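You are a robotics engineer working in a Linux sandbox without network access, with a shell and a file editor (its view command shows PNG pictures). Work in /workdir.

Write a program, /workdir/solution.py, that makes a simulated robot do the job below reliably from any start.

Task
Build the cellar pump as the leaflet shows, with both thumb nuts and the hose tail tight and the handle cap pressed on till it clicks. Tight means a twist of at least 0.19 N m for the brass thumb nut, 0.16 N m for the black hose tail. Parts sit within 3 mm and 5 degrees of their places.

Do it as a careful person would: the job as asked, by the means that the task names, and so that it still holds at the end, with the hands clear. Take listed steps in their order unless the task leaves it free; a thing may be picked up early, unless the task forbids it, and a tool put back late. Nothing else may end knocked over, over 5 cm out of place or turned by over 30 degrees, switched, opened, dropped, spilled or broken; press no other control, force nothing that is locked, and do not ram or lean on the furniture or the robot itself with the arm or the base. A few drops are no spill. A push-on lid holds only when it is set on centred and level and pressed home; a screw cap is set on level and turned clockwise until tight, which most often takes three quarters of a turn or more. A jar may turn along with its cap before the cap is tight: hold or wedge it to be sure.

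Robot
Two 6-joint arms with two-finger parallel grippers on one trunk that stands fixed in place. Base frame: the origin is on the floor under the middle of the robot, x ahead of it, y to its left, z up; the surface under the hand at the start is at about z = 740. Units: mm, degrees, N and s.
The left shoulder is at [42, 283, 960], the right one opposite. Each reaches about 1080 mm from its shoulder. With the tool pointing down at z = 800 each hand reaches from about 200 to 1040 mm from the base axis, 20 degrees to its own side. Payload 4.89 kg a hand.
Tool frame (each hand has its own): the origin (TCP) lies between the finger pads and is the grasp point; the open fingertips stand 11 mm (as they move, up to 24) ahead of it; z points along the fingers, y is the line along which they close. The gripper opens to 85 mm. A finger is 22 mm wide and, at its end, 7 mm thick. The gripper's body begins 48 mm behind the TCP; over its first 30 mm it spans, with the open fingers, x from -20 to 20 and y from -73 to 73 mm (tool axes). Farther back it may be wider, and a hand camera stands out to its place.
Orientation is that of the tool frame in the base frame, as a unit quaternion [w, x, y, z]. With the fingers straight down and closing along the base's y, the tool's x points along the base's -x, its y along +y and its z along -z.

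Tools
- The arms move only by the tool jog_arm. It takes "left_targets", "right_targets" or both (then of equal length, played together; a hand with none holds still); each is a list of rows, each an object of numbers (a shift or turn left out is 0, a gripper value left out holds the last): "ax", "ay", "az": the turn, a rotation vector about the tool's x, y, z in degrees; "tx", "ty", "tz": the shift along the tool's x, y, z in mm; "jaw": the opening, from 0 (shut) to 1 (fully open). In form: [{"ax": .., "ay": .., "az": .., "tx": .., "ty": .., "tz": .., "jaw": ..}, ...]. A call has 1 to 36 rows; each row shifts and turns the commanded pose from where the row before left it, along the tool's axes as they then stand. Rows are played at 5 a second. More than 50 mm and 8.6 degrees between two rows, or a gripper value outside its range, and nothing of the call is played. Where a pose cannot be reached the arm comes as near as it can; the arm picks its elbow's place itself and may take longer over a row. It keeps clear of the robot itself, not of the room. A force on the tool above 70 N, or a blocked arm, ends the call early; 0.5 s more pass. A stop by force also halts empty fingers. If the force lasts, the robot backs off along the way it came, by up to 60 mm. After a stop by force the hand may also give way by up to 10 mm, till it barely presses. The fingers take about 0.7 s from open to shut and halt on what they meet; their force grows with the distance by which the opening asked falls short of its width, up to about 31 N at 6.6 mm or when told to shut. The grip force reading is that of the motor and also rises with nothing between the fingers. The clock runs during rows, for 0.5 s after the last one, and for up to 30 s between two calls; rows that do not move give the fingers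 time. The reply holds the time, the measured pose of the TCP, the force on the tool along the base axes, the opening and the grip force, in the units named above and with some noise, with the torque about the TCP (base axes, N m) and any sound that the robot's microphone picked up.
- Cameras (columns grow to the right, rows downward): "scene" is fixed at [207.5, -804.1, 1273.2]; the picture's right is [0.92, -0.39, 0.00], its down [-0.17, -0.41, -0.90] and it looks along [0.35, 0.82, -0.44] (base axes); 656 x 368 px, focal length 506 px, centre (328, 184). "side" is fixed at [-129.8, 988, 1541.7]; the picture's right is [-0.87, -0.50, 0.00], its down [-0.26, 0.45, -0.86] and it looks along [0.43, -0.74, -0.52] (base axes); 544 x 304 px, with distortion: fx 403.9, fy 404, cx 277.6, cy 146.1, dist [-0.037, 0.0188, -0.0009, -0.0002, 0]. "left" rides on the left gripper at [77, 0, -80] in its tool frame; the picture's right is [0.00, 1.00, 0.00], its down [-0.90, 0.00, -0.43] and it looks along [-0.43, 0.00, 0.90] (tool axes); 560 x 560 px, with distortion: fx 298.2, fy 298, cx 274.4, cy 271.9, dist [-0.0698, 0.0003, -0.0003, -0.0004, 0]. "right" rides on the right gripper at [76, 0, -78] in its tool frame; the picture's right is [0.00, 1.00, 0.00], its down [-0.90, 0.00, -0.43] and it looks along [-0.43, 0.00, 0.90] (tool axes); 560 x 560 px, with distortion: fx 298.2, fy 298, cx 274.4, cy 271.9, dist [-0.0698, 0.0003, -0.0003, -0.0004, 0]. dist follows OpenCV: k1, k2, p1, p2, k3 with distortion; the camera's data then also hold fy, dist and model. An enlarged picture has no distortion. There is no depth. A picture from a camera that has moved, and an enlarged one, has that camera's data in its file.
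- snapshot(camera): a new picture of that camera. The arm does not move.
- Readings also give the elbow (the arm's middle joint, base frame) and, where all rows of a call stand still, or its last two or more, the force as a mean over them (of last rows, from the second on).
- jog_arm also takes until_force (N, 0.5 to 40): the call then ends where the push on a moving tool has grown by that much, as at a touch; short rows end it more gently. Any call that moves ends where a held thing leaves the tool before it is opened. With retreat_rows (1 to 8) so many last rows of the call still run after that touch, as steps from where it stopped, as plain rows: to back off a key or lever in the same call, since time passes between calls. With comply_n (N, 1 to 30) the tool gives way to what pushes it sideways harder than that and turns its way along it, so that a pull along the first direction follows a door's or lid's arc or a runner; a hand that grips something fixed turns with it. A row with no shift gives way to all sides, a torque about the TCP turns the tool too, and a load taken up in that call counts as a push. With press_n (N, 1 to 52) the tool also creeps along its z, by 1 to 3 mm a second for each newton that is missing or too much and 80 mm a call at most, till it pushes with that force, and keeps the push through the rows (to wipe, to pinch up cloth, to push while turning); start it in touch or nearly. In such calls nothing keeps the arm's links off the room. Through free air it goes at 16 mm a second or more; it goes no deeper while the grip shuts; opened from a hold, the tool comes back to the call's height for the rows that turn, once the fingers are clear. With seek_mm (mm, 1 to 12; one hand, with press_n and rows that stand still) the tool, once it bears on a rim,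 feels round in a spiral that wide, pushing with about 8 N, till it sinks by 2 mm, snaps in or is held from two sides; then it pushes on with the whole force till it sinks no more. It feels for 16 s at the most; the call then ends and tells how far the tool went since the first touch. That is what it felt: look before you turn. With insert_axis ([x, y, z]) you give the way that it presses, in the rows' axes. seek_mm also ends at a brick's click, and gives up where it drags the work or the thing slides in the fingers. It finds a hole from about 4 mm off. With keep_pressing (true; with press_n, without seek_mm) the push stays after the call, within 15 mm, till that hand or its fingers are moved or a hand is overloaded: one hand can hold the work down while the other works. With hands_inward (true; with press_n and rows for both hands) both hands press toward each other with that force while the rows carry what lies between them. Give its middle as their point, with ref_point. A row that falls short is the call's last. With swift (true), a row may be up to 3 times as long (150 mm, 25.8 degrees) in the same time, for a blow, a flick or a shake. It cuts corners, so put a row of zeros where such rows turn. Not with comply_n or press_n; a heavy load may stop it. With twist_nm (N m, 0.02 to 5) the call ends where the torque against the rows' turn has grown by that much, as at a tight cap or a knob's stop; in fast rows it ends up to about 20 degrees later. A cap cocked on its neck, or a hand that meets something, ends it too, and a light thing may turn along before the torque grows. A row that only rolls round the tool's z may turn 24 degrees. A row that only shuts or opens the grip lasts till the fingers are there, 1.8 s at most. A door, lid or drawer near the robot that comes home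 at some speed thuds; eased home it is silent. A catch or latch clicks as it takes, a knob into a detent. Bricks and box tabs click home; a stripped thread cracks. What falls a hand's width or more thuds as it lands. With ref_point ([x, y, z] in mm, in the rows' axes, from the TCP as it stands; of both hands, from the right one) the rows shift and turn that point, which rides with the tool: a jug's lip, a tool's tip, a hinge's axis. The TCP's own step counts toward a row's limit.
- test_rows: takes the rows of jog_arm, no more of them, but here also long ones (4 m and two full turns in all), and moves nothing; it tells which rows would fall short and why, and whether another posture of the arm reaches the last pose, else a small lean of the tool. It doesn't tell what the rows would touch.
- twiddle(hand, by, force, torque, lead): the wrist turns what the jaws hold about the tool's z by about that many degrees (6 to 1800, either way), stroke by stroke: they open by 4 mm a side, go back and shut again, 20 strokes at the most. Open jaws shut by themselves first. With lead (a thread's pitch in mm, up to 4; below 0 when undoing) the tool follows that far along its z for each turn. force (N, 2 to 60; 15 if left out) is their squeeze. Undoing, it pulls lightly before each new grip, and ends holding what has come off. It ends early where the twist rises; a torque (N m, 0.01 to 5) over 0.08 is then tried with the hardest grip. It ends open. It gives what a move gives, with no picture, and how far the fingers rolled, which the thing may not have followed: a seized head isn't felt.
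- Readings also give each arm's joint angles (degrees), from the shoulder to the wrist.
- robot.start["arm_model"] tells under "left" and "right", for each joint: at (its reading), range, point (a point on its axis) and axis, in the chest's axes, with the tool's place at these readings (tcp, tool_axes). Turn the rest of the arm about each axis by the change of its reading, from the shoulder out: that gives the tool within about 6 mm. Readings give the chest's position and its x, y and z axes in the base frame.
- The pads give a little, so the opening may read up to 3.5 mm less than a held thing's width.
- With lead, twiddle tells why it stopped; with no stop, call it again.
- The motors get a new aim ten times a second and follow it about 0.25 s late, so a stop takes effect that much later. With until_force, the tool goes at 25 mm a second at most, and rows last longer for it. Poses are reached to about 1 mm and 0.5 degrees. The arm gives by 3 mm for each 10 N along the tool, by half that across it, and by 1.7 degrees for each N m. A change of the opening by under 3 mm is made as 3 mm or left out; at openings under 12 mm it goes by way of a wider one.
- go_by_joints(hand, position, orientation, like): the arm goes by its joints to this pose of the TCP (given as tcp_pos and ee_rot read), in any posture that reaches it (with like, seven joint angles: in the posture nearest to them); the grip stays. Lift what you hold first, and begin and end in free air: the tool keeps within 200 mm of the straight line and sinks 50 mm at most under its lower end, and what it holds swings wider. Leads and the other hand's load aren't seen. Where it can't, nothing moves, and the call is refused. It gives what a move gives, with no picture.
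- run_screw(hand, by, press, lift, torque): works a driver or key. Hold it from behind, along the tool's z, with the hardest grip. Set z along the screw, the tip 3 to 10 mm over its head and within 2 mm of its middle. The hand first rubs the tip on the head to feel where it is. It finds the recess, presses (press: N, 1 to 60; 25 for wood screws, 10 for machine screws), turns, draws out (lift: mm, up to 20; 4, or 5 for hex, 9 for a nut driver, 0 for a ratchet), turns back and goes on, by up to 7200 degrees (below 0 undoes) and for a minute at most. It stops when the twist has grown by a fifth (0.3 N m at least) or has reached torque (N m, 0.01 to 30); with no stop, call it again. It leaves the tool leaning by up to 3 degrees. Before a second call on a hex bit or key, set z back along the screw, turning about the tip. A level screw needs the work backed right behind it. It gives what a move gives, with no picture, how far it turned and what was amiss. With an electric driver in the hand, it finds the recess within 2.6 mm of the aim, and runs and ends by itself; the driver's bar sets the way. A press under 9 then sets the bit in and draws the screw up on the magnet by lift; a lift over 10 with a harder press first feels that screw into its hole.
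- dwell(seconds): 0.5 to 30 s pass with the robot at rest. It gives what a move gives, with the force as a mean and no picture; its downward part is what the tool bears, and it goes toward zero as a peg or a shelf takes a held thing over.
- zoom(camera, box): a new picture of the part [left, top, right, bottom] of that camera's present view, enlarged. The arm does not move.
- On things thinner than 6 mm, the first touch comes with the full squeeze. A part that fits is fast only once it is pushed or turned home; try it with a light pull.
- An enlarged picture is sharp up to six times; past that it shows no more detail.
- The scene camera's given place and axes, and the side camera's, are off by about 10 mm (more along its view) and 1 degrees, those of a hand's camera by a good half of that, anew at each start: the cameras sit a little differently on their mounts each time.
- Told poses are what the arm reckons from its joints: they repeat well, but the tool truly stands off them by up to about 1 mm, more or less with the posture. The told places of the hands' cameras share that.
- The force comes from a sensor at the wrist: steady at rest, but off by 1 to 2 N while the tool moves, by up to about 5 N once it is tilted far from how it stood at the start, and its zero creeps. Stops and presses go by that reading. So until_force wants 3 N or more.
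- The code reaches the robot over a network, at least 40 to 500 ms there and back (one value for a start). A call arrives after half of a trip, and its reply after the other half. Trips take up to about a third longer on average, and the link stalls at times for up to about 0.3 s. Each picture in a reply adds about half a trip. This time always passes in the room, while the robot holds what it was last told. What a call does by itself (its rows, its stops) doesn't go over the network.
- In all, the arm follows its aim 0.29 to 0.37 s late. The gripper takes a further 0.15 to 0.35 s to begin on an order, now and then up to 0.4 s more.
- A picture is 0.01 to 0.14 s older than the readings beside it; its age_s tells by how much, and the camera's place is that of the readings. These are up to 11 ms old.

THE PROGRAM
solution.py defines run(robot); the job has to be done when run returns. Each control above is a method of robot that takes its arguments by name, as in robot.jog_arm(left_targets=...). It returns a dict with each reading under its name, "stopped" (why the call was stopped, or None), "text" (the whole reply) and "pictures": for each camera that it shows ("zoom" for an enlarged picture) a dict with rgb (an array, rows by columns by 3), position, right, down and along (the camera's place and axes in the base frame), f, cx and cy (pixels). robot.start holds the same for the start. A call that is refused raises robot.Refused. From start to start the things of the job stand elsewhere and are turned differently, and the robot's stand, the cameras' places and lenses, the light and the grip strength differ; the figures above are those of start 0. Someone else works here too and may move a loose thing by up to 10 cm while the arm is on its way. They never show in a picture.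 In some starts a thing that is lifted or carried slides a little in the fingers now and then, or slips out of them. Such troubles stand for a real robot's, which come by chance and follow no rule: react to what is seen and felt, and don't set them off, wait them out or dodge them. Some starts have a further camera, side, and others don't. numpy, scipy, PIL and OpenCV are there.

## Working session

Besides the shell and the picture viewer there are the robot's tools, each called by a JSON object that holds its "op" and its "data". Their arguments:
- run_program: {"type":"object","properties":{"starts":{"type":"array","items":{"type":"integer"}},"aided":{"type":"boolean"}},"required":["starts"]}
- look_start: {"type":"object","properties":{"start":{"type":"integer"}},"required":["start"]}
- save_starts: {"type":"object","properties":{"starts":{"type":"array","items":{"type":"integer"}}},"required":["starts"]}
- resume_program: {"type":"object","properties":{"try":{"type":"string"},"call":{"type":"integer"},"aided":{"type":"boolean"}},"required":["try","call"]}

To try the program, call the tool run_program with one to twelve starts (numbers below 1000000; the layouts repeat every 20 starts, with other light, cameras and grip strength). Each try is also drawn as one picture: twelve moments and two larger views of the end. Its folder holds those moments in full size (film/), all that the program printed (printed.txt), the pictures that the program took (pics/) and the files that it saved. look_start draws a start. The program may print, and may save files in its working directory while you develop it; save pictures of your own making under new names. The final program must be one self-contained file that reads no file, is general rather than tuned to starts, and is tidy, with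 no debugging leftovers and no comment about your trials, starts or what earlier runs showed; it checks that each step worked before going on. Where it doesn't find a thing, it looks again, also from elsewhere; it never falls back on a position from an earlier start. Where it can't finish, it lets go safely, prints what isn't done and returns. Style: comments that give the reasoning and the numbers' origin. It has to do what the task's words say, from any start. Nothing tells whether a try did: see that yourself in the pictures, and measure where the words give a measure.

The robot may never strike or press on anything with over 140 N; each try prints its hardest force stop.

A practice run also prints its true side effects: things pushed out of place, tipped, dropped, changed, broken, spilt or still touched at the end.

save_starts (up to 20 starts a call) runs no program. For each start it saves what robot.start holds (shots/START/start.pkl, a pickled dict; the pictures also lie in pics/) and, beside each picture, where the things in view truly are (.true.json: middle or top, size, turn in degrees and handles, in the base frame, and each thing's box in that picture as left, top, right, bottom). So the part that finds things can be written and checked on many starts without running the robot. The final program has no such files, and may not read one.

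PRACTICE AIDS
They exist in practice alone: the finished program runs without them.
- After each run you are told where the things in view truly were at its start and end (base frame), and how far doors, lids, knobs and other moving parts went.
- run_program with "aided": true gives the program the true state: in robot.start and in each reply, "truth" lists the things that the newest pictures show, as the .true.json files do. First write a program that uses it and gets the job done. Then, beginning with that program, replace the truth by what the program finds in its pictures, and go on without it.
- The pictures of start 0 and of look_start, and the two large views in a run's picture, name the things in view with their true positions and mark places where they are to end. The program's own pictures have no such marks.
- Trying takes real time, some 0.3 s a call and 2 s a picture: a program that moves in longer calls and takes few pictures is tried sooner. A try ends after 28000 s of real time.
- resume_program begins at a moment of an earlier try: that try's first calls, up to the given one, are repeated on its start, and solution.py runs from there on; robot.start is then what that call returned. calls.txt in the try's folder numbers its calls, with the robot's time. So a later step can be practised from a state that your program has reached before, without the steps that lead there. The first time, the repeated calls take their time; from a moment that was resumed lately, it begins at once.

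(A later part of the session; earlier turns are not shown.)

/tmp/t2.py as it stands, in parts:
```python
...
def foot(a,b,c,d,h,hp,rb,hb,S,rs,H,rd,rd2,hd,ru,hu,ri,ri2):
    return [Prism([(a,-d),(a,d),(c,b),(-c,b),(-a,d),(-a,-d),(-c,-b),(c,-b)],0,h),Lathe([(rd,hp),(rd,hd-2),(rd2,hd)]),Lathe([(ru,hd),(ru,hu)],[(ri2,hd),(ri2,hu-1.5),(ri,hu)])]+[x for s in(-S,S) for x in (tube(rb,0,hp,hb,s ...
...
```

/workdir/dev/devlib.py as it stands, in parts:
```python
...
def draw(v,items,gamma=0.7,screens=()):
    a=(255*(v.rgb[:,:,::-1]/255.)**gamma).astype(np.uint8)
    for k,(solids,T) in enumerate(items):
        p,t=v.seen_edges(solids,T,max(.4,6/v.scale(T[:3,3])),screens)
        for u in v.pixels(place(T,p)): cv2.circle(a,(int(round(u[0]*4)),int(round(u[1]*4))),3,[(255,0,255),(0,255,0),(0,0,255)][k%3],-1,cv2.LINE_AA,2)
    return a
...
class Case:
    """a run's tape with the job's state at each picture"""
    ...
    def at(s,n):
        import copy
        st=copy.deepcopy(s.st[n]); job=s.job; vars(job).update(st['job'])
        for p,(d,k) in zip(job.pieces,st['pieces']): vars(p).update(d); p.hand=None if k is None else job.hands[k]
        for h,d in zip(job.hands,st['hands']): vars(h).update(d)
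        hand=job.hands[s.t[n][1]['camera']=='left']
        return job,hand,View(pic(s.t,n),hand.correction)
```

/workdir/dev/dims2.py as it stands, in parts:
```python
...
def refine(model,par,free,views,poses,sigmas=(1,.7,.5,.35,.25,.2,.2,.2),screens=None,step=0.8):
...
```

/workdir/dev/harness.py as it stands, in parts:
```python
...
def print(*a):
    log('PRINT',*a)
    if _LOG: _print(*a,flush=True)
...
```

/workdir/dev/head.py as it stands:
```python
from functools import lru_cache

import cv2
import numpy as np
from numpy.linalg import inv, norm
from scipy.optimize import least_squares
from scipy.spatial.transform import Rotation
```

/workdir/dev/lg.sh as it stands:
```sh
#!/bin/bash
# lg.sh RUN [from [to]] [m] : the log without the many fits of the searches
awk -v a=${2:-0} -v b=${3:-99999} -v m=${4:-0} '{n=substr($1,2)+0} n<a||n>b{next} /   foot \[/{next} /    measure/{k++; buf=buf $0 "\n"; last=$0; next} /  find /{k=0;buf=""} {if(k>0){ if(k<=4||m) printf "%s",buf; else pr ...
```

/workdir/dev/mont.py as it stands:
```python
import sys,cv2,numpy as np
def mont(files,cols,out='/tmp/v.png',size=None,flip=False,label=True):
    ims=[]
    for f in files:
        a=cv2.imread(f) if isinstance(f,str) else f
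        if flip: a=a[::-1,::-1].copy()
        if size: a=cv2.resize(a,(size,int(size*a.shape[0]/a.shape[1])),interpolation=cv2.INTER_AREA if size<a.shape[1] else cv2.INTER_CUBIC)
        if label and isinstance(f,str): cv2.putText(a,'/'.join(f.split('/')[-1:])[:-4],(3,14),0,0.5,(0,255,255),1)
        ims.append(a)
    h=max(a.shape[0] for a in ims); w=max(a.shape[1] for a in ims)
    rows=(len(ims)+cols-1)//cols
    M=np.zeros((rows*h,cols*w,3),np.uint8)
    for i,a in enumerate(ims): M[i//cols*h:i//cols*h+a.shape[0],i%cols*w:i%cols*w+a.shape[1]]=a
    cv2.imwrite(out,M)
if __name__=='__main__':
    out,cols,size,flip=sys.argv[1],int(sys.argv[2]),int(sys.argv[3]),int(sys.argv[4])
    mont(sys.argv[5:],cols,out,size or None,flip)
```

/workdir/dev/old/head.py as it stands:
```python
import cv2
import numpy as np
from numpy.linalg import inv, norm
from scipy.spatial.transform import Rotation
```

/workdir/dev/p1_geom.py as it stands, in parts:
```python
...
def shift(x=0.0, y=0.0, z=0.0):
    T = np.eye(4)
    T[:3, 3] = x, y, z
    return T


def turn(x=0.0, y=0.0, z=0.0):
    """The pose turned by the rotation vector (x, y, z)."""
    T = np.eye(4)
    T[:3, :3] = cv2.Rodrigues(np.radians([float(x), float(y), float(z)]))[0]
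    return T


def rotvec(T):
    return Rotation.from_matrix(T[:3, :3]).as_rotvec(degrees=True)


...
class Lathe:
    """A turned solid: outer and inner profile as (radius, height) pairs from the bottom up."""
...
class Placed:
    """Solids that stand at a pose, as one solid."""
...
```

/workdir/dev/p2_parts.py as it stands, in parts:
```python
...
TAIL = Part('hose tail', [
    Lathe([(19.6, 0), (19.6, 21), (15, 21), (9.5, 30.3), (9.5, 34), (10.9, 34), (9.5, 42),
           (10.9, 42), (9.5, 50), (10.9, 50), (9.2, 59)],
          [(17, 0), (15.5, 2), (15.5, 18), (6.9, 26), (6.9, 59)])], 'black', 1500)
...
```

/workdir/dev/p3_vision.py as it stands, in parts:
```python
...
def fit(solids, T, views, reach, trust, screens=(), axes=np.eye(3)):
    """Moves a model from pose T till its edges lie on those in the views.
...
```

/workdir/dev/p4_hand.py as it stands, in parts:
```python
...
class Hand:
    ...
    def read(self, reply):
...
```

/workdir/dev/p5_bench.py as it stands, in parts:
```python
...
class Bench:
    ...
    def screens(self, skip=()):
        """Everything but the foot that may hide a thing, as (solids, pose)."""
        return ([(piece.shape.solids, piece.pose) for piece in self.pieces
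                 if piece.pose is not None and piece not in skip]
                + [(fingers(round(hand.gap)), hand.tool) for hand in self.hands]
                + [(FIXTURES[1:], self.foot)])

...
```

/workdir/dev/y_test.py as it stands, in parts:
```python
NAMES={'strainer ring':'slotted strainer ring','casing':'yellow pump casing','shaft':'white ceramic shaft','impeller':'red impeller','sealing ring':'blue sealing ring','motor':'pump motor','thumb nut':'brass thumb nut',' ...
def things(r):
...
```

```bash
cd /workdir; dev/lg.sh 017_start10 70 | grep -v "^#[0-9]* [0-9]*s  *measure" | sed 's/(array(/(/; s/hose tail/tail/g; s/valve poppet/poppet/g' | cut -c1-170 | grep -v "survey" | head -190
```

```text
#71 181s sits casing 0.74 [-0.4 0.35 0.26] [ 1.2 0.09 -0.25]
#71 181s TRUTH {'name': 'yellow pump casing', 'centre': [586.0, 5.0, 804.0], 'yaw': -90.0, 'tilt': 1, 'foot_top_z': [781.0, 827.0]}
#71 181s #### checkpoint 1 cpu 43.38 real 321
#71 181s grip right [ 567.45 -363.82 770.31 -0.01 0. 85.76] merit 6.34 of 30
#74 189s find poppet 0.48 ([370.55, -42.95, -1.53]), 90)
#77 198s closed 20.4 [-0.1 -0.2 0.1]
#79 205s held poppet 0.72 [0.18 0.09 0.11] [ 0.18 -0.43 0. ]
#79 205s PRINT With the poppet: the poppet cannot be handed over.
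#87 222s find poppet 0.22 ([279.33, -59.99, 10.13]), 108)
#87 222s find poppet 0.22 ([279.33, -59.99, 10.13]), 108)
#87 222s grip right [ 550.76 -263.91 784.56 17.93 -1.54 85.09] merit 20.29 of 114
#90 233s find poppet 0.63 ([278.79, -60.28, 10.46]), 90)
#90 233s grip right [ 549.5 -289.77 782.5 0.01 -0. -90.4 ] merit 21.13 of 86
#92 239s find poppet 0.48 ([279.18, -59.84, 9.31]), 90)
#95 248s closed 11.6 [0.1 0.1 0.7]
#97 252s held poppet 0.65 [-1.07 0.44 0.24] [ 0.12 0.07 -0. ]
#97 252s hand over [489.8 5. 953.1 45.26 -0.1 -90.26] [489.87 50.45 970.39 -44.36 0.16 -3.93] 16.93
#104 265s closed 9.9 [-1.1 0.3 0.4]
#110 276s held poppet 0.48 [-0.05 0.45 0.01] [ 0.34 -0.21 0. ]
#110 276s off [ -0.79 -0.42 -26.74] 0.56 grasp [ 0.07 0.26 42.18] [ 0.01 0. -1. ]
#115 287s lowered False [ 0.07 -0.46 -2.45] [-0.6 0.1 3.4] [-0.02 -0.03 0.02]
#116 287s sits poppet 0.53 [-0.8 -0.42 -3.87] [-0.45 0.64 -0. ]
#116 287s TRUTH {'name': 'green poppet', 'centre': [541.0, 5.0, 826.0], 'yaw': 173.0, 'tilt': 0, 'foot_top_z': [812.0, 841.0]}
#116 287s held poppet 0.54 [-0.2 -0.38 -0.66] [-0.62 0.43 0. ]
#120 294s held poppet 0.66 [-0.48 0.09 1.11] [ 0.35 -0.17 0. ]
#120 294s off [ 0.47 -0.56 -25.51] 0.43 grasp [ 0.64 0.71 41.73] [-0. -0. -1.]
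#125 303s lowered True [0.19 0.76 6.1 ] [-0.6 -0.7 -0.2] [ 0.02 -0.06 0.01]
#126 305s lowered False [-0.11 0.16 -1.3 ] [-3. 0.6 3.7] [ 0.02 -0.07 0.01]
#128 305s sits poppet 0.57 [-0.75 0.57 -2.34] [ 0.21 -0.06 -0. ]
#128 305s TRUTH {'name': 'green poppet', 'centre': [542.0, 5.0, 827.0], 'yaw': 173.0, 'tilt': 0, 'foot_top_z': [812.0, 841.0]}
#128 305s held poppet 0.53 [ 0.02 -0.27 -0.33] [-0.06 0.13 0. ]
#131 309s held poppet 0.69 [-0.22 0.08 0.29] [0.15 0.02 0. ]
#131 309s off [ -0.71 -0.96 -24.96] 0.2 grasp [ 0.9 0.8 41.78] [-0. -0. -1.]
#133 316s lowered False [-0.86 -0.69 -1.94] [-3.6 0.3 5.3] [ 0.03 0.03 -0.01]
#135 316s sits poppet 0.55 [-0.13 0.03 -4.51] [-0.17 0.7 -0. ]
#135 316s TRUTH {'name': 'green poppet', 'centre': [541.0, 4.0, 826.0], 'yaw': 173.0, 'tilt': 0, 'foot_top_z': [812.0, 841.0]}
#135 316s held poppet 0.52 [0.12 0.15 0.34] [ 0.2 -0.09 0. ]
#136 320s PRINT With the poppet: the poppet does not go on.
#146 340s find poppet 0.47 ([-199.89, -60.99, 14.56]), 0)
#146 340s grip left [548.65 205.42 793.81 -0.01 -0. 0.03] merit 16.89 of 72
#149 350s find poppet 0.66 ([-199.58, -61.45, 14.47]), 0)
#152 358s closed 9.9 [-0.6 0. 0.1]
#154 363s held poppet 0.5 [-0.11 0.11 -0.13] [-0.09 -0.14 0. ]
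#154 363s off [ -1.11 0.05 -26.09] 0.14 grasp [ 0.02 0.11 42.74] [-0.01 0. -1. ]
#158 371s lowered False [ 0.18 -0.4 -2. ] [-3.6 0.5 5.1] [ 0.05 0. -0.01]
#159 371s sits poppet 0.54 [-0.63 -0.03 -2.71] [-0.17 0.34 -0. ]
#159 371s TRUTH {'name': 'green poppet', 'centre': [542.0, 4.0, 827.0], 'yaw': 173.0, 'tilt': 1, 'foot_top_z': [812.0, 841.0]}
#159 371s held poppet 0.54 [-0.36 -0.02 -0.15] [-0.32 0.08 0. ]
#163 377s held poppet 0.68 [-0.06 -0.04 -0.03] [ 0.15 -0.01 0. ]
#163 377s off [ -0.09 -0.24 -25.53] 0.29 grasp [ 0.09 0.53 42.92] [-0.01 0. -1. ]
#168 387s lowered False [-0.11 -0.08 -2.17] [-3. 0.1 3.8] [ 0.08 -0.06 0. ]
#170 387s sits poppet 0.49 [-0.79 -0.18 -3.39] [0.03 0.38 0. ]
#170 387s TRUTH {'name': 'green poppet', 'centre': [542.0, 5.0, 826.0], 'yaw': 173.0, 'tilt': 0, 'foot_top_z': [812.0, 841.0]}
#170 387s held poppet 0.51 [ 0.09 -0.02 -0.73] [-0.83 0.09 -0. ]
#173 391s held poppet 0.66 [-0.26 -0.1 1.31] [0.9 0.04 0. ]
#173 391s off [ -0.12 0.35 -26.94] 0.36 grasp [ 0.18 0.69 42.35] [-0.01 -0. -1. ]
#178 401s lowered True [-0.29 0.27 -1.66] [-0.8 0. 0.5] [ 0. -0.07 0.01]
#181 404s sits poppet 0.6 [-0.55 0.47 -1.37] [ 1.22 -0.44 0. ]
#181 404s TRUTH {'name': 'green poppet', 'centre': [543.0, 5.0, 827.0], 'yaw': 173.0, 'tilt': 1, 'foot_top_z': [813.0, 842.0]}
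#181 404s #### checkpoint 2 cpu 68.1 real 737
#181 404s grip right [ 461.66 -150.11 776.18 -0.55 -3.16 170.09] merit 20.59 of 212
#184 412s find tail 0.45 ([ 154.98, -127.8 , 8.94]), 87)
#187 422s closed 39.6 [-0.1 0.1 0.6]
#190 431s held tail 0.51 [ 0.25 -0.09 0.39] [ 0.32 -0.14 0. ]
#190 431s hand over [489.7 6. 950.7 45.08 0.17 -90. ] [490.14 51.04 977.36 -44.74 0.42 -1.32] 16.98
#196 444s closed 19.6 [-0.8 0.2 0. ]
#202 455s held tail 0.48 [ 0.36 -0.24 0.4 ] [-0.33 -0.15 0. ]
#202 455s off [ 0.09 -0.85 -58.12] 0.22 grasp [ 0.27 0.36 60.8 ] [ 0. -0. -1.]
#204 464s lowered True [-0.32 -0.21 19.42] [-1. -0.6 0.2] [ 0.06 -0.1 0.01]
#206 466s sits tail 0.4 [ 1.04 0.81 13.5 ] [-2.86 0.23 -0. ]
#206 466s TRUTH {'name': 'black tail', 'centre': [539.0, 5.0, 846.0], 'yaw': -111.0, 'tilt': 3, 'foot_top_z': [815.0, 877.0]}
#209 471s sits tail 0.56 [ 1.06 1.3 16.23] [-3.76 0.29 0. ]
#209 471s TRUTH {'name': 'black tail', 'centre': [539.0, 5.0, 846.0], 'yaw': -111.0, 'tilt': 3, 'foot_top_z': [815.0, 877.0]}
#209 471s PRINT With the tail: the tail is not on its seat.
#216 482s find tail 0.51 ([ 5.76, -70.99, 83.81]), 3)
#216 482s grip right [536.92 -0.59 866.23 0.65 -3.42 60.03] merit 12.62 of 144
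#219 498s find tail 0.41 ([ 0.42, -70.72, 93.77]), 3)
#220 498s sits tail 0.44 [-1.18 -1.17 15.57] [ 3.33 -0.21 -0. ]
#220 498s TRUTH {'name': 'black tail', 'centre': [539.0, 5.0, 846.0], 'yaw': -111.0, 'tilt': 3, 'foot_top_z': [815.0, 877.0]}
#223 505s sits tail 0.43 [-0.91 -1.23 15.99] [ 3.39 -0.19 0. ]
#223 505s TRUTH {'name': 'black tail', 'centre': [539.0, 5.0, 846.0], 'yaw': -111.0, 'tilt': 3, 'foot_top_z': [815.0, 877.0]}
#223 505s grip right [537.23 5.28 876.2 -0.35 -3.35 0. ] merit 13.67 of 144
#226 513s find tail 0.4 ([ 0.51, -70.65, 93.85]), 3)
#227 513s sits tail 0.32 [-0.86 -0.79 13.29] [ 2.72 -0.41 -0. ]
#227 513s TRUTH {'name': 'black tail', 'centre': [539.0, 5.0, 846.0], 'yaw': -111.0, 'tilt': 3, 'foot_top_z': [815.0, 877.0]}
#230 519s sits tail 0.53 [-0.63 -0.82 15. ] [ 3.11 -0.49 0. ]
#230 519s TRUTH {'name': 'black tail', 'centre': [539.0, 5.0, 846.0], 'yaw': -111.0, 'tilt': 3, 'foot_top_z': [815.0, 877.0]}
#233 527s closed 19.6 [-0.3 -0.5 0.5]
#236 532s held tail 0.36 [-0.12 -0.09 -0.11] [0.1 0.38 0. ]
#236 532s off [ -0.61 0.34 -56.77] 0.46 grasp [ 0.08 0.12 60.02] [ 0.01 -0.01 -1. ]
#240 543s lowered True [-1.16 -0.54 18.28] [ 0.5 -0.7 -0.9] [ 0.07 -0.04 0.03]
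#242 546s sits tail 0.34 [-0.62 -0.55 17.86] [ 1.23 0.08 -0. ]
#242 546s TRUTH {'name': 'black tail', 'centre': [541.0, 6.0, 847.0], 'yaw': -111.0, 'tilt': 1, 'foot_top_z': [817.0, 877.0]}
#244 549s sits tail 0.35 [-0.65 -0.59 17.98] [1.22 0.11 0. ]
#244 549s TRUTH {'name': 'black tail', 'centre': [541.0, 6.0, 847.0], 'yaw': -111.0, 'tilt': 1, 'foot_top_z': [817.0, 877.0]}
#244 549s EXP z 65.98
#244 549s #### checkpoint tail_on cpu 98.99 real 1016
#247 561s stroke 0.19 held -0.27 done 77.07 now 0.05 [-0.2 -3.4 2.8] 40.0 False
#249 569s stroke 0.19 held 0.01 done 76.81 now 0.03 [-0.4 -1.7 2. ] 38.8 False
#250 569s sits tail 0.41 [-0.6 -0.21 17.6 ] [ 0.43 -0.2 -0. ]
#250 569s TRUTH {'name': 'black tail', 'centre': [541.0, 6.0, 847.0], 'yaw': 99.0, 'tilt': 0, 'foot_top_z': [817.0, 877.0]}
#250 569s EXP z 65.6
#252 577s stroke 0.19 held 0.0 done 77.43 now 0.07 [-0.4 -3.6 2.6] 40.0 False
#254 585s stroke 0.19 held 0.03 done 77.18 now 0.04 [-0.9 -1. 3. ] 39.2 False
#255 585s sits tail 0.4 [-0.47 -0.31 16.19] [ 0.75 -0.16 -0. ]
#255 585s TRUTH {'name': 'black tail', 'centre': [541.0, 7.0, 846.0], 'yaw': -49.0, 'tilt': 1, 'foot_top_z': [816.0, 876.0]}
#255 585s EXP z 64.19
#257 593s stroke 0.19 held 0.01 done 77.18 now 0.02 [-1.4 -1.4 1.1] 39.6 False
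#259 600s stroke 0.19 held 0.02 done 77.07 now -0.01 [0. 0.2 1.2] 39.6 False
#260 600s sits tail 0.42 [-0.6 -0.35 15.76] [ 0.4 -0.13 -0. ]
#260 600s TRUTH {'name': 'black tail', 'centre': [541.0, 7.0, 845.0], 'yaw': 162.0, 'tilt': 0, 'foot_top_z': [815.0, 875.0]}
#260 600s EXP z 63.76
#262 608s stroke 0.19 held 0.0 done 76.81 now 0.05 [-1.9 -1.2 1.5] 39.6 False
#264 616s stroke 0.19 held -0.01 done 76.96 now 0.02 [-0.1 0.6 0.6] 38.8 False
#265 616s sits tail 0.43 [-0.73 -0.28 15.42] [ 0.05 -0.11 0. ]
#265 616s TRUTH {'name': 'black tail', 'centre': [542.0, 7.0, 845.0], 'yaw': 9.0, 'tilt': 0, 'foot_top_z': [815.0, 874.0]}
#265 616s EXP z 63.42
#267 624s stroke 0.19 held -0.01 done 77.18 now 0.04 [-1.4 -0.1 2. ] 40.0 False
#269 631s stroke 0.19 held -0.01 done 77.32 now 0.05 [-1.1 0. 3.6] 38.8 False
#270 631s sits tail 0.39 [-1.44 -0.6 13.89] [ 1.21 -1.34 -0. ]
#270 631s TRUTH {'name': 'black tail', 'centre': [541.0, 8.0, 844.0], 'yaw': -144.0, 'tilt': 2, 'foot_top_z': [814.0, 874.0]}
#270 631s EXP z 61.89
#272 639s stroke 0.19 held 0.02 done 76.81 now 0.05 [-1.2 -1.3 2.3] 40.0 False
#274 646s stroke 0.19 held 0.02 done 77.21 now 0.06 [-1.1 -0.5 2.7] 38.8 False
#275 646s sits tail 0.39 [-1.2 -0.42 12.78] [ 1.42 -1.27 0. ]
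#275 646s TRUTH {'name': 'black tail', 'centre': [540.0, 8.0, 843.0], 'yaw': 66.0, 'tilt': 2, 'foot_top_z': [812.0, 873.0]}
#275 646s EXP z 60.78
#277 654s stroke 0.19 held -0.02 done 77.18 now 0.04 [-1. -1. 2.5] 40.0 False
#279 660s stroke 0.19 held 0.01 done 77.21 now 0.06 [-1.7 -0.4 2.8] 38.8 False
#280 660s sits tail 0.36 [-1.26 -0.48 11.29] [ 1.98 -1.5 -0. ]
#280 660s TRUTH {'name': 'black tail', 'centre': [540.0, 8.0, 842.0], 'yaw': -84.0, 'tilt': 3, 'foot_top_z': [811.0, 872.0]}
#280 660s PRINT With the tail: the tail is not on its thread.
#286 667s find tail 0.53 ([ 4.5 , -68.98, 78.84]), 2)
#286 667s grip right [540.01 0.51 861.3 0.94 -1.42 75.03] merit 12.73 of 144
#289 683s find tail 0.44 ([ -0.82, -69. , 89.07]), 1)
#290 683s sits tail 0.46 [-0.72 -0.24 10.86] [ 1.41 0.13 -0. ]
#290 683s TRUTH {'name': 'black tail', 'centre': [541.0, 7.0, 840.0], 'yaw': -84.0, 'tilt': 1, 'foot_top_z': [810.0, 870.0]}
#292 689s sits tail 0.37 [-0.45 -0.36 11.05] [1.34 0. 0. ]
#292 689s TRUTH {'name': 'black tail', 'centre': [541.0, 7.0, 840.0], 'yaw': -84.0, 'tilt': 1, 'foot_top_z': [810.0, 870.0]}
#292 689s EXP z 59.05
#292 689s #### checkpoint tail_on cpu 117.01 real 1544
#295 699s ~ jog_arm stopped in row 4 (right hand): the torque grew by the amount asked; the commanded pose is now the measured one
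#295 699s stroke 0.19 held -0.01 done 15.35 now -0.22 [-0.9 -1.1 0.3] 40.0 True
#296 699s sits tail 0.34 [-0.85 -0.38 10.88] [ 1.4 0.09 -0. ]
#296 699s TRUTH {'name': 'black tail', 'centre': [541.0, 6.0, 840.0], 'yaw': -99.0, 'tilt': 1, 'foot_top_z': [810.0, 870.0]}
#296 699s EXP z 58.88
#298 705s ~ jog_arm stopped in row 3 (right hand): the torque grew by the amount asked; the commanded pose is now the measured one
#298 705s stroke 0.19 held 0.01 done 6.37 now -0.25 [-0.3 -0.6 0.1] 38.4 True
#300 711s ~ jog_arm stopped in row 3 (right hand): the torque grew by the amount asked; the commanded pose is now the measured one
#300 711s stroke 0.24 held -0.01 done 10.51 now -0.3 [ 0.4 -0.7 0.8] 38.4 True
#301 711s sits tail 0.38 [-0.69 -0.29 10.41] [1.73 0.02 0. ]
#301 711s TRUTH {'name': 'black tail', 'centre': [540.0, 6.0, 840.0], 'yaw': -107.0, 'tilt': 2, 'foot_top_z': [810.0, 870.0]}
#301 711s EXP z 58.41
#303 716s sits tail 0.37 [-0.34 -0.44 11.24] [1.35 0.04 0. ]
#303 716s TRUTH {'name': 'black tail', 'centre': [541.0, 6.0, 840.0], 'yaw': -107.0, 'tilt': 1, 'foot_top_z': [810.0, 870.0]}
#303 716s EXP z 59.24
#303 716s #### checkpoint 3 cpu 119.23 real 1615
#303 716s PRINT The pump is built.
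#304 720s PRINT sim 720 cpu 119 calls 304
```

```bash
cd /workdir; dev/lg.sh 017_start19 70 | grep -v "^#[0-9]* [0-9]*s  *measure" | sed 's/(array(/(/; s/hose tail/tail/g; s/valve poppet/poppet/g' | cut -c1-170 | head -75
```

```text
#70 164s find poppet 0.54 ([ 201.15, -165.27, 2.44]), 0)
#73 172s closed 9.9 [0.1 0.7 1. ]
#75 176s survey right [ 1. -0.68 -0.84] [ 0.02 -0.03 0.22] 0.61
#75 176s held poppet 0.48 [-0.08 0.15 -0.5 ] [0.32 0.14 0. ]
#75 176s off [ -1.7 -1.43 -26.89] 0.35 grasp [-0.39 0.08 43.27] [-0. -0. -1.]
#78 183s lowered False [-0.34 0.12 -2.51] [-2.5 -0.7 3.9] [ 0.03 -0.08 0.02]
#79 183s survey right [ 0.92 -0.86 1.41] [ 0.04 -0.01 0.29] 0.39
#79 183s sits poppet 0.46 [-0.5 -0.36 -5.39] [-0.36 0.63 0. ]
#79 183s TRUTH {'name': 'green poppet', 'centre': [641.0, 5.0, 826.0], 'yaw': 65.0, 'tilt': 1, 'foot_top_z': [812.0, 841.0]}
#79 183s held poppet 0.43 [0.04 0.01 0.08] [-0.17 0.08 0. ]
#82 190s survey right [ 1.02 -0.5 -1.17] [ 0.02 -0.03 0.53] 0.61
#83 190s survey left [ 0.23 -0.14 -0.73] [0.02 0.02 0.41] 0.59
#83 190s held poppet 0.46 [-0.07 0.61 -0.38] [ 0.43 -0.12 0. ]
#83 190s off [ 0.11 -0.2 -26.53] 0.3 grasp [-1. 0.11 43.58] [ 0. -0. -1.]
#88 201s lowered False [-0.08 0.08 -2.48] [-2.5 0.2 4.1] [-0.06 -0.07 -0.01]
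#89 201s survey right [ 1.15 -0.81 1.49] [ 0.05 -0.01 0.31] 0.37
#90 201s survey left [-0.5 -0.5 0.68] [0.04 0.01 0.03] 0.31
#90 201s sits poppet 0.4 [-0.6 -1.07 -3.46] [0.93 1. 0. ]
#90 201s TRUTH {'name': 'green poppet', 'centre': [641.0, 5.0, 826.0], 'yaw': 65.0, 'tilt': 1, 'foot_top_z': [811.0, 841.0]}
#90 201s held poppet 0.47 [ 0.1 -0.28 0.31] [-0.34 0.1 0. ]
#92 206s survey right [ 0.88 -0.42 -0.94] [ 0.03 -0.02 0.53] 0.61
#93 206s survey left [ 0.22 -0.15 -0.67] [0.02 0.01 0.41] 0.6
#93 206s held poppet 0.5 [-0.29 0.06 -0.09] [ 0.42 -0.14 0. ]
#93 206s off [ 0.37 -0.12 -26.91] 0.1 grasp [-0.78 0.3 43.36] [ 0.01 -0. -1. ]
#95 211s lowered False [-0.54 0.17 -2.49] [-1.9 0.1 3.2] [-0.08 -0.05 0.01]
#96 211s survey right [ 0.98 -0.87 1.43] [ 0.04 -0.01 0.27] 0.38
#97 211s survey left [-0.23 -0.39 0.48] [0.05 0.01 0.02] 0.31
#97 211s sits poppet 0.37 [-0.54 -1.11 -3.57] [ 0.86 0.55 -0. ]
#97 211s TRUTH {'name': 'green poppet', 'centre': [641.0, 5.0, 826.0], 'yaw': 54.0, 'tilt': 1, 'foot_top_z': [812.0, 841.0]}
#97 211s held poppet 0.46 [ 0.03 -0.21 -0.05] [-0.77 0.04 -0. ]
#98 217s PRINT With the poppet: the poppet does not go on.
#103 226s survey right [ 1.01 -0.31 -0.81] [-0. -0.01 0.6 ] 0.6
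#104 226s survey left [ 0.22 0.07 -0.54] [-0.03 0.01 0.49] 0.6
#104 226s held poppet 0.45 [ 0.01 -0.01 0.22] [ 0.99 -0.2 -0. ]
#104 226s off [ -1.27 -1.04 -27.22] 1.09 grasp [-0.56 0.26 43.19] [ 0.01 0. -1. ]
#106 233s lowered False [-0.7 0.58 -2.29] [-3.4 0. 4.6] [-0.03 -0.09 0.01]
#107 233s survey right [ 1.15 -0.81 1.08] [ 0.05 -0.02 0.29] 0.39
#108 233s survey left [-0.48 -0.48 0.77] [0.05 0. 0.07] 0.32
#108 233s sits poppet 0.41 [-0.54 -1.15 -3.09] [ 0.65 0.59 -0. ]
#108 233s TRUTH {'name': 'green poppet', 'centre': [641.0, 5.0, 826.0], 'yaw': 54.0, 'tilt': 1, 'foot_top_z': [812.0, 841.0]}
#108 233s held poppet 0.45 [ 0.35 0.35 -1.17] [-0.98 0.03 -0. ]
#110 239s survey right [ 1.13 -0.26 -0.83] [-0. -0.01 0.6 ] 0.61
#111 239s survey left [ 0.2 0.07 -0.54] [-0.03 0.01 0.5 ] 0.6
#111 239s held poppet 0.48 [ 0.11 -0.21 0.93] [ 0.73 -0.16 0. ]
#111 239s off [ -0.27 0.63 -27.59] 0.27 grasp [-0.72 -0.2 43.43] [ 0. 0. -1.]
#113 247s lowered False [-0.39 0.44 -2.5 ] [-2.2 0.2 3.1] [-0.1 -0.04 0. ]
#114 247s survey right [ 1.17 -0.35 1.08] [ 0.04 -0.01 0.29] 0.39
#115 247s survey left [ 0.09 -0.26 0.33] [0.07 0.01 0.02] 0.33
#115 247s sits poppet 0.4 [-0.93 -0.84 -3.44] [ 0.78 0.5 -0. ]
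#115 247s TRUTH {'name': 'green poppet', 'centre': [641.0, 5.0, 826.0], 'yaw': 54.0, 'tilt': 1, 'foot_top_z': [812.0, 841.0]}
#115 247s held poppet 0.48 [-0.24 0.04 -0.05] [-0.76 0.05 0. ]
#117 252s survey right [ 0.96 0.18 -0.85] [ 0. -0.03 0.39] 0.6
#118 252s survey left [ 0.33 0.35 -0.7 ] [-0.02 0. 0.34] 0.58
#118 252s held poppet 0.49 [0.12 0.26 0.19] [ 0.85 -0.13 -0. ]
#118 252s off [ 0.67 0.1 -26.85] 0.24 grasp [-1.03 -0.07 43.3 ] [ 0.01 0.01 -1. ]
#123 264s lowered False [-0.88 0.57 -2.65] [-2.9 0.5 3.3] [-0.15 -0.14 0. ]
#124 264s survey right [ 1.07 -0.5 1.33] [ 0.03 -0.01 0.3 ] 0.39
#125 264s survey left [-0.49 -0.42 0.78] [0.03 0. 0.06] 0.31
#125 264s sits poppet 0.47 [-0.96 -1.01 -4.45] [-0.15 0.49 0. ]
#125 264s TRUTH {'name': 'green poppet', 'centre': [641.0, 5.0, 826.0], 'yaw': 54.0, 'tilt': 1, 'foot_top_z': [812.0, 841.0]}
#125 264s held poppet 0.53 [ 0.11 0.35 -0.9 ] [-0.8 0.06 0. ]
#126 267s PRINT With the poppet: the poppet does not go on.
#136 287s find poppet 0.51 ([279.82, -20.05, 14.56]), 0)
#136 287s grip right [ 690.01 -273.95 794.41 -0. -0.02 -0.02] merit 16.98 of 72
#139 296s find poppet 0.54 ([279.87, -20.07, 14.47]), 0)
#142 303s closed 9.9 [-0.6 1. 0.8]
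#144 308s survey right [ 0.96 0.03 -0.69] [-0. -0.03 0.39] 0.61
#144 308s held poppet 0.45 [-0.05 0.13 0.05] [ 0.31 0.17 -0. ]
#144 308s off [ -0.24 -1.17 -26.38] 0.37 grasp [-0.69 0.05 43.71] [ 0.01 -0. -1. ]
#149 317s lowered False [-1.01 0.03 -2.62] [-2.9 0. 4.1] [-0.08 -0.18 0. ]
#150 317s survey right [ 1.15 -0.83 1.38] [ 0.05 -0.01 0.26] 0.38
#150 317s sits poppet 0.47 [-0.42 -0.46 -5.55] [-0.47 0.1 -0. ]
#150 317s TRUTH {'name': 'green poppet', 'centre': [641.0, 5.0, 826.0], 'yaw': 54.0, 'tilt': 1, 'foot_top_z': [811.0, 841.0]}
#150 317s held poppet 0.46 [-0.06 -0.08 -0.27] [-0.31 0.03 0. ]
#153 324s survey right [ 0.98 -0.57 -0.74] [ 0.02 -0.02 0.35] 0.62
```

```bash
cd /workdir
cat dev/dims2.py; cat > /tmp/a.py <<'EOF'
exec(open('/workdir/dev/devlib.py').read())
c=Case('017_start10'); ims=[]
for n in (184,186,190,193,195,202,206,209,244,303):
    if c.t[n][0]!='zoom': print(n,'no'); continue
    job,h,v=c.at(n); p=job.pieces[9]
    ims.append(draw(v,[],0.5))
mont(ims,4,size=420)
EOF
python3 /tmp/a.py
```

```text
# dev only: fit a part's dimensions to several views, each with its own pose
exec(open('/workdir/dev/devlib.py').read())
def refine(model,par,free,views,poses,sigmas=(1,.7,.5,.35,.25,.2,.2,.2),screens=None,step=0.8):
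    par=dict(par); poses=list(poses); nf=len(free); nv=len(views)
    for sg in sigmas:
        sol=model(**par); alt=[[model(**{**par,k:par[k]+e}) for e in (1e-3,-1e-3)] for k in free]
        N=np.zeros((nf+6*nv,)*2); g=np.zeros(nf+6*nv); sup=[]
        for i,(v,T) in enumerate(zip(views,poses)):
            eye=place(inv(T),v.eye); p,t=edges(sol,eye,step)
            keep=v.shows(place(T,p))&~hidden(sol,p,eye)
            for o,at in v.screens: 
                l=inv(at)@T; keep&=~hidden(o,place(l,p),place(l,eye))
            P=place(T,p[keep]); sc=v.scale(P.mean(0)); off,w,sl=v.match(P,t[keep]@T[:3,:3].T,max(sg*sc,.9))
            J=np.zeros((len(P),nf+6*nv)); piv=P.mean(0)
            for j,pair in enumerate(alt):
                for s,e in zip(pair,(1e-3,-1e-3)):
                    p2,_=edges(s,eye,step)
                    if len(p2)==len(p): J[:,j]=((((p2-p)[keep]/e)@T[:3,:3].T)*sl).sum(1); break
            J[:,nf+6*i:nf+6*i+6]=np.c_[sl,np.radians(np.cross(P-piv,sl))]
            W=w*step/5/((0.05+0.3*sg)*sc+.3)**2
            N+=J.T@(J*W[:,None]); g+=J.T@(W*off); sup.append((piv,w.mean()))
        N+=np.eye(len(g))*0.3; d=np.linalg.solve(N,g)
        for j,k in enumerate(free): par[k]+=d[j]
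        for i in range(nv):
            m=d[nf+6*i:nf+6*i+6]; poses[i]=shift(*m[:3])@about(sup[i][0],turn(*m[3:]))@poses[i]
    sd=np.sqrt(np.diag(np.linalg.inv(N)))
    print(' '.join(f'{k}={par[k]:.2f}({sd[j]:.2f})' for j,k in enumerate(free))); print(' support',np.array([s for _,s in sup]),'z',np.array([T[2,3] for T in poses]))
    return par,poses
def closeups(name,C=None):
    cal=load('/workdir/dev/cal7.pkl'); return [View(load(f)) for f in sorted(glob.glob(f'/workdir/runs/006_start4/{name}_[0-9].pkl'))]
```

View /tmp/v.png

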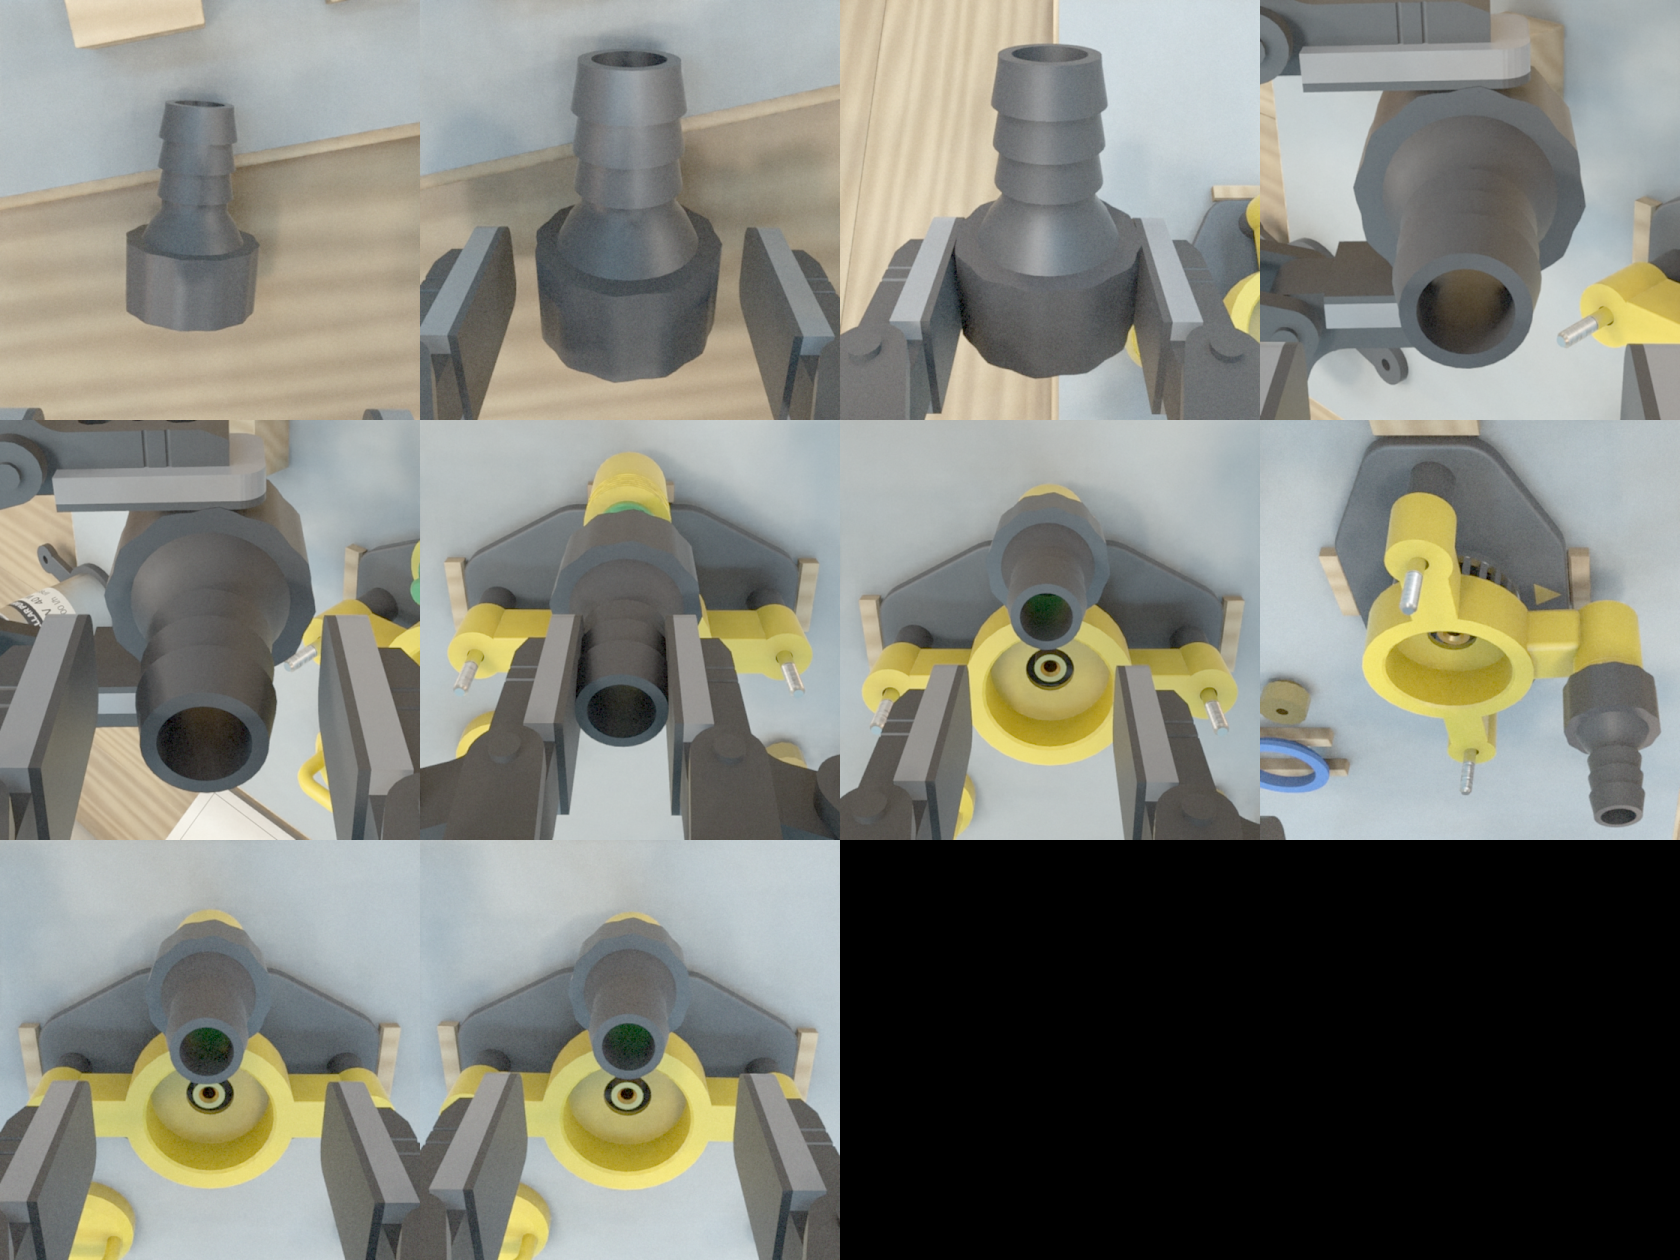

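```bash
cd /workdir; cat > /tmp/a.py <<'EOF'
exec(open('/workdir/dev/dims2.py').read())
c=Case('017_start10'); views=[];poses=[]
def model(R,h,c0,ch,n,b,z1,z2,z3,t,H,bore):
    return [Lathe([(R,0),(R,h),(c0,h)],[(15.5,0),(15.5,h)]), Lathe([(c0,h),(n,ch),(n,z1),(b,z1),(n,z2),(b,z2),(n,z3),(b,z3),(t,H)],[(bore,h),(bore,H)],rims=False),Lathe([(t,H-0.5),(t,H)],[(bore,H-.5),(bore,H)])]
def model(R,h,c0,ch,n,b,z1,z2,z3,t,H,bore):
    return [Lathe([(R,0),(R,h),(c0,h),(n,ch),(n,z1),(b,z1),(n,z2),(b,z2),(n,z3),(b,z3),(t,H)],[(15.5,0),(15.5,18),(bore,26),(bore,H)])]
for n in (184,186,190,193,195,202,206,209,244,303):
    job,h,v=c.at(n); p=job.pieces[9]
    T=p.pose
    if n==184: T=c.st[186]['pieces'][9][0]['rest']
    if n==206: T=job.foot@shift(0,-69,65)
    if n==209: T=job.foot@shift(0,-70,65)@turn(x=3)
    v.screens=job.screens([p])
    T,s=fit(TAIL.solids,T,[v],3,(3,3),v.screens); views.append(v); poses.append(T); print(n,s)
par=dict(R=19.6,h=21,c0=15,ch=30.3,n=9.5,b=10.9,z1=34,z2=42,z3=50,t=9.2,H=59,bore=6.9)
par,poses=refine(model,par,[k for k in par if k!='H'],views,poses)
mont([draw(v,[(model(**par),T)],0.5,v.screens) for v,T in zip(views,poses)],4,size=420)
pickle.dump((views,poses),open('/tmp/tail.pkl','wb')) if 0 else None
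# seal
views=[];poses=[]
for run,n in (('017_start0',120),('017_start3',77),('016_start3',70)):
    c=Case(run); job,h,v=c.at(n); p=job.pieces[4]; v.screens=job.screens([p]); views.append(v); poses.append(p.pose); print(h.gap,p.grasp[:3,3])
def sm(a,b,ri): return [Placed([Lathe([(25.2, 0), (26.5, 4.9), (29.5, 4.9), (29.5, 8)], [(ri, 0), (ri, 8)])],np.diag([a,b,1,1]))]
P0=list(poses)
par,poses=refine(sm,dict(a=1,b=41/59,ri=21.9),['a','b'],views,poses,sigmas=(2,1.5,1,.7,.5,.35,.25,.2,.2))
for a,b in zip(P0,poses): print((inv(a)@b)[:3,3],rotvec(inv(a)@b))
EOF
python3 /tmp/a.py
```

```text
184 [0.4535856474143988]
186 [0.47300431044571134]
190 [0.5064417729756673]
193 [0.5070775699071164]
195 [0.519740811675877]
202 [0.49526412036106776]
206 [0.45048087466824893]
209 [0.5753085194620661]
244 [0.35416496432797157]
303 [0.3764062962192043]
R=19.61(0.03) h=20.94(0.05) c0=15.03(0.04) ch=30.99(0.18) n=9.35(0.07) b=10.94(0.03) z1=33.88(0.07) z2=41.88(0.07) z3=49.90(0.06) t=9.34(0.03) bore=6.89(0.03)
 support [0.47 0.48 0.51 0.54 0.54 0.51 0.48 0.58 0.38 0.39] z [758.99 759.24 934.41 933.82 933.58 856.08 814.94 815.81 817.23 810.43]
42.0 [ 0.3   0.   23.72]
42.2 [-0.15  0.   24.6 ]
42.2 [ 0.25  0.   23.27]
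a=1.02(0.01) b=0.73(0.00)
 support [0.8  0.82 0.82] z [843.93 843.86 842.68]
[ 1.26  0.26 -1.65] [-0.4   0.3   0.37]
[ 1.83  0.12 -2.24] [-0.01  0.29 -0.  ]
[ 1.94  0.06 -2.66] [-0.21  0.43 -0.02]
```

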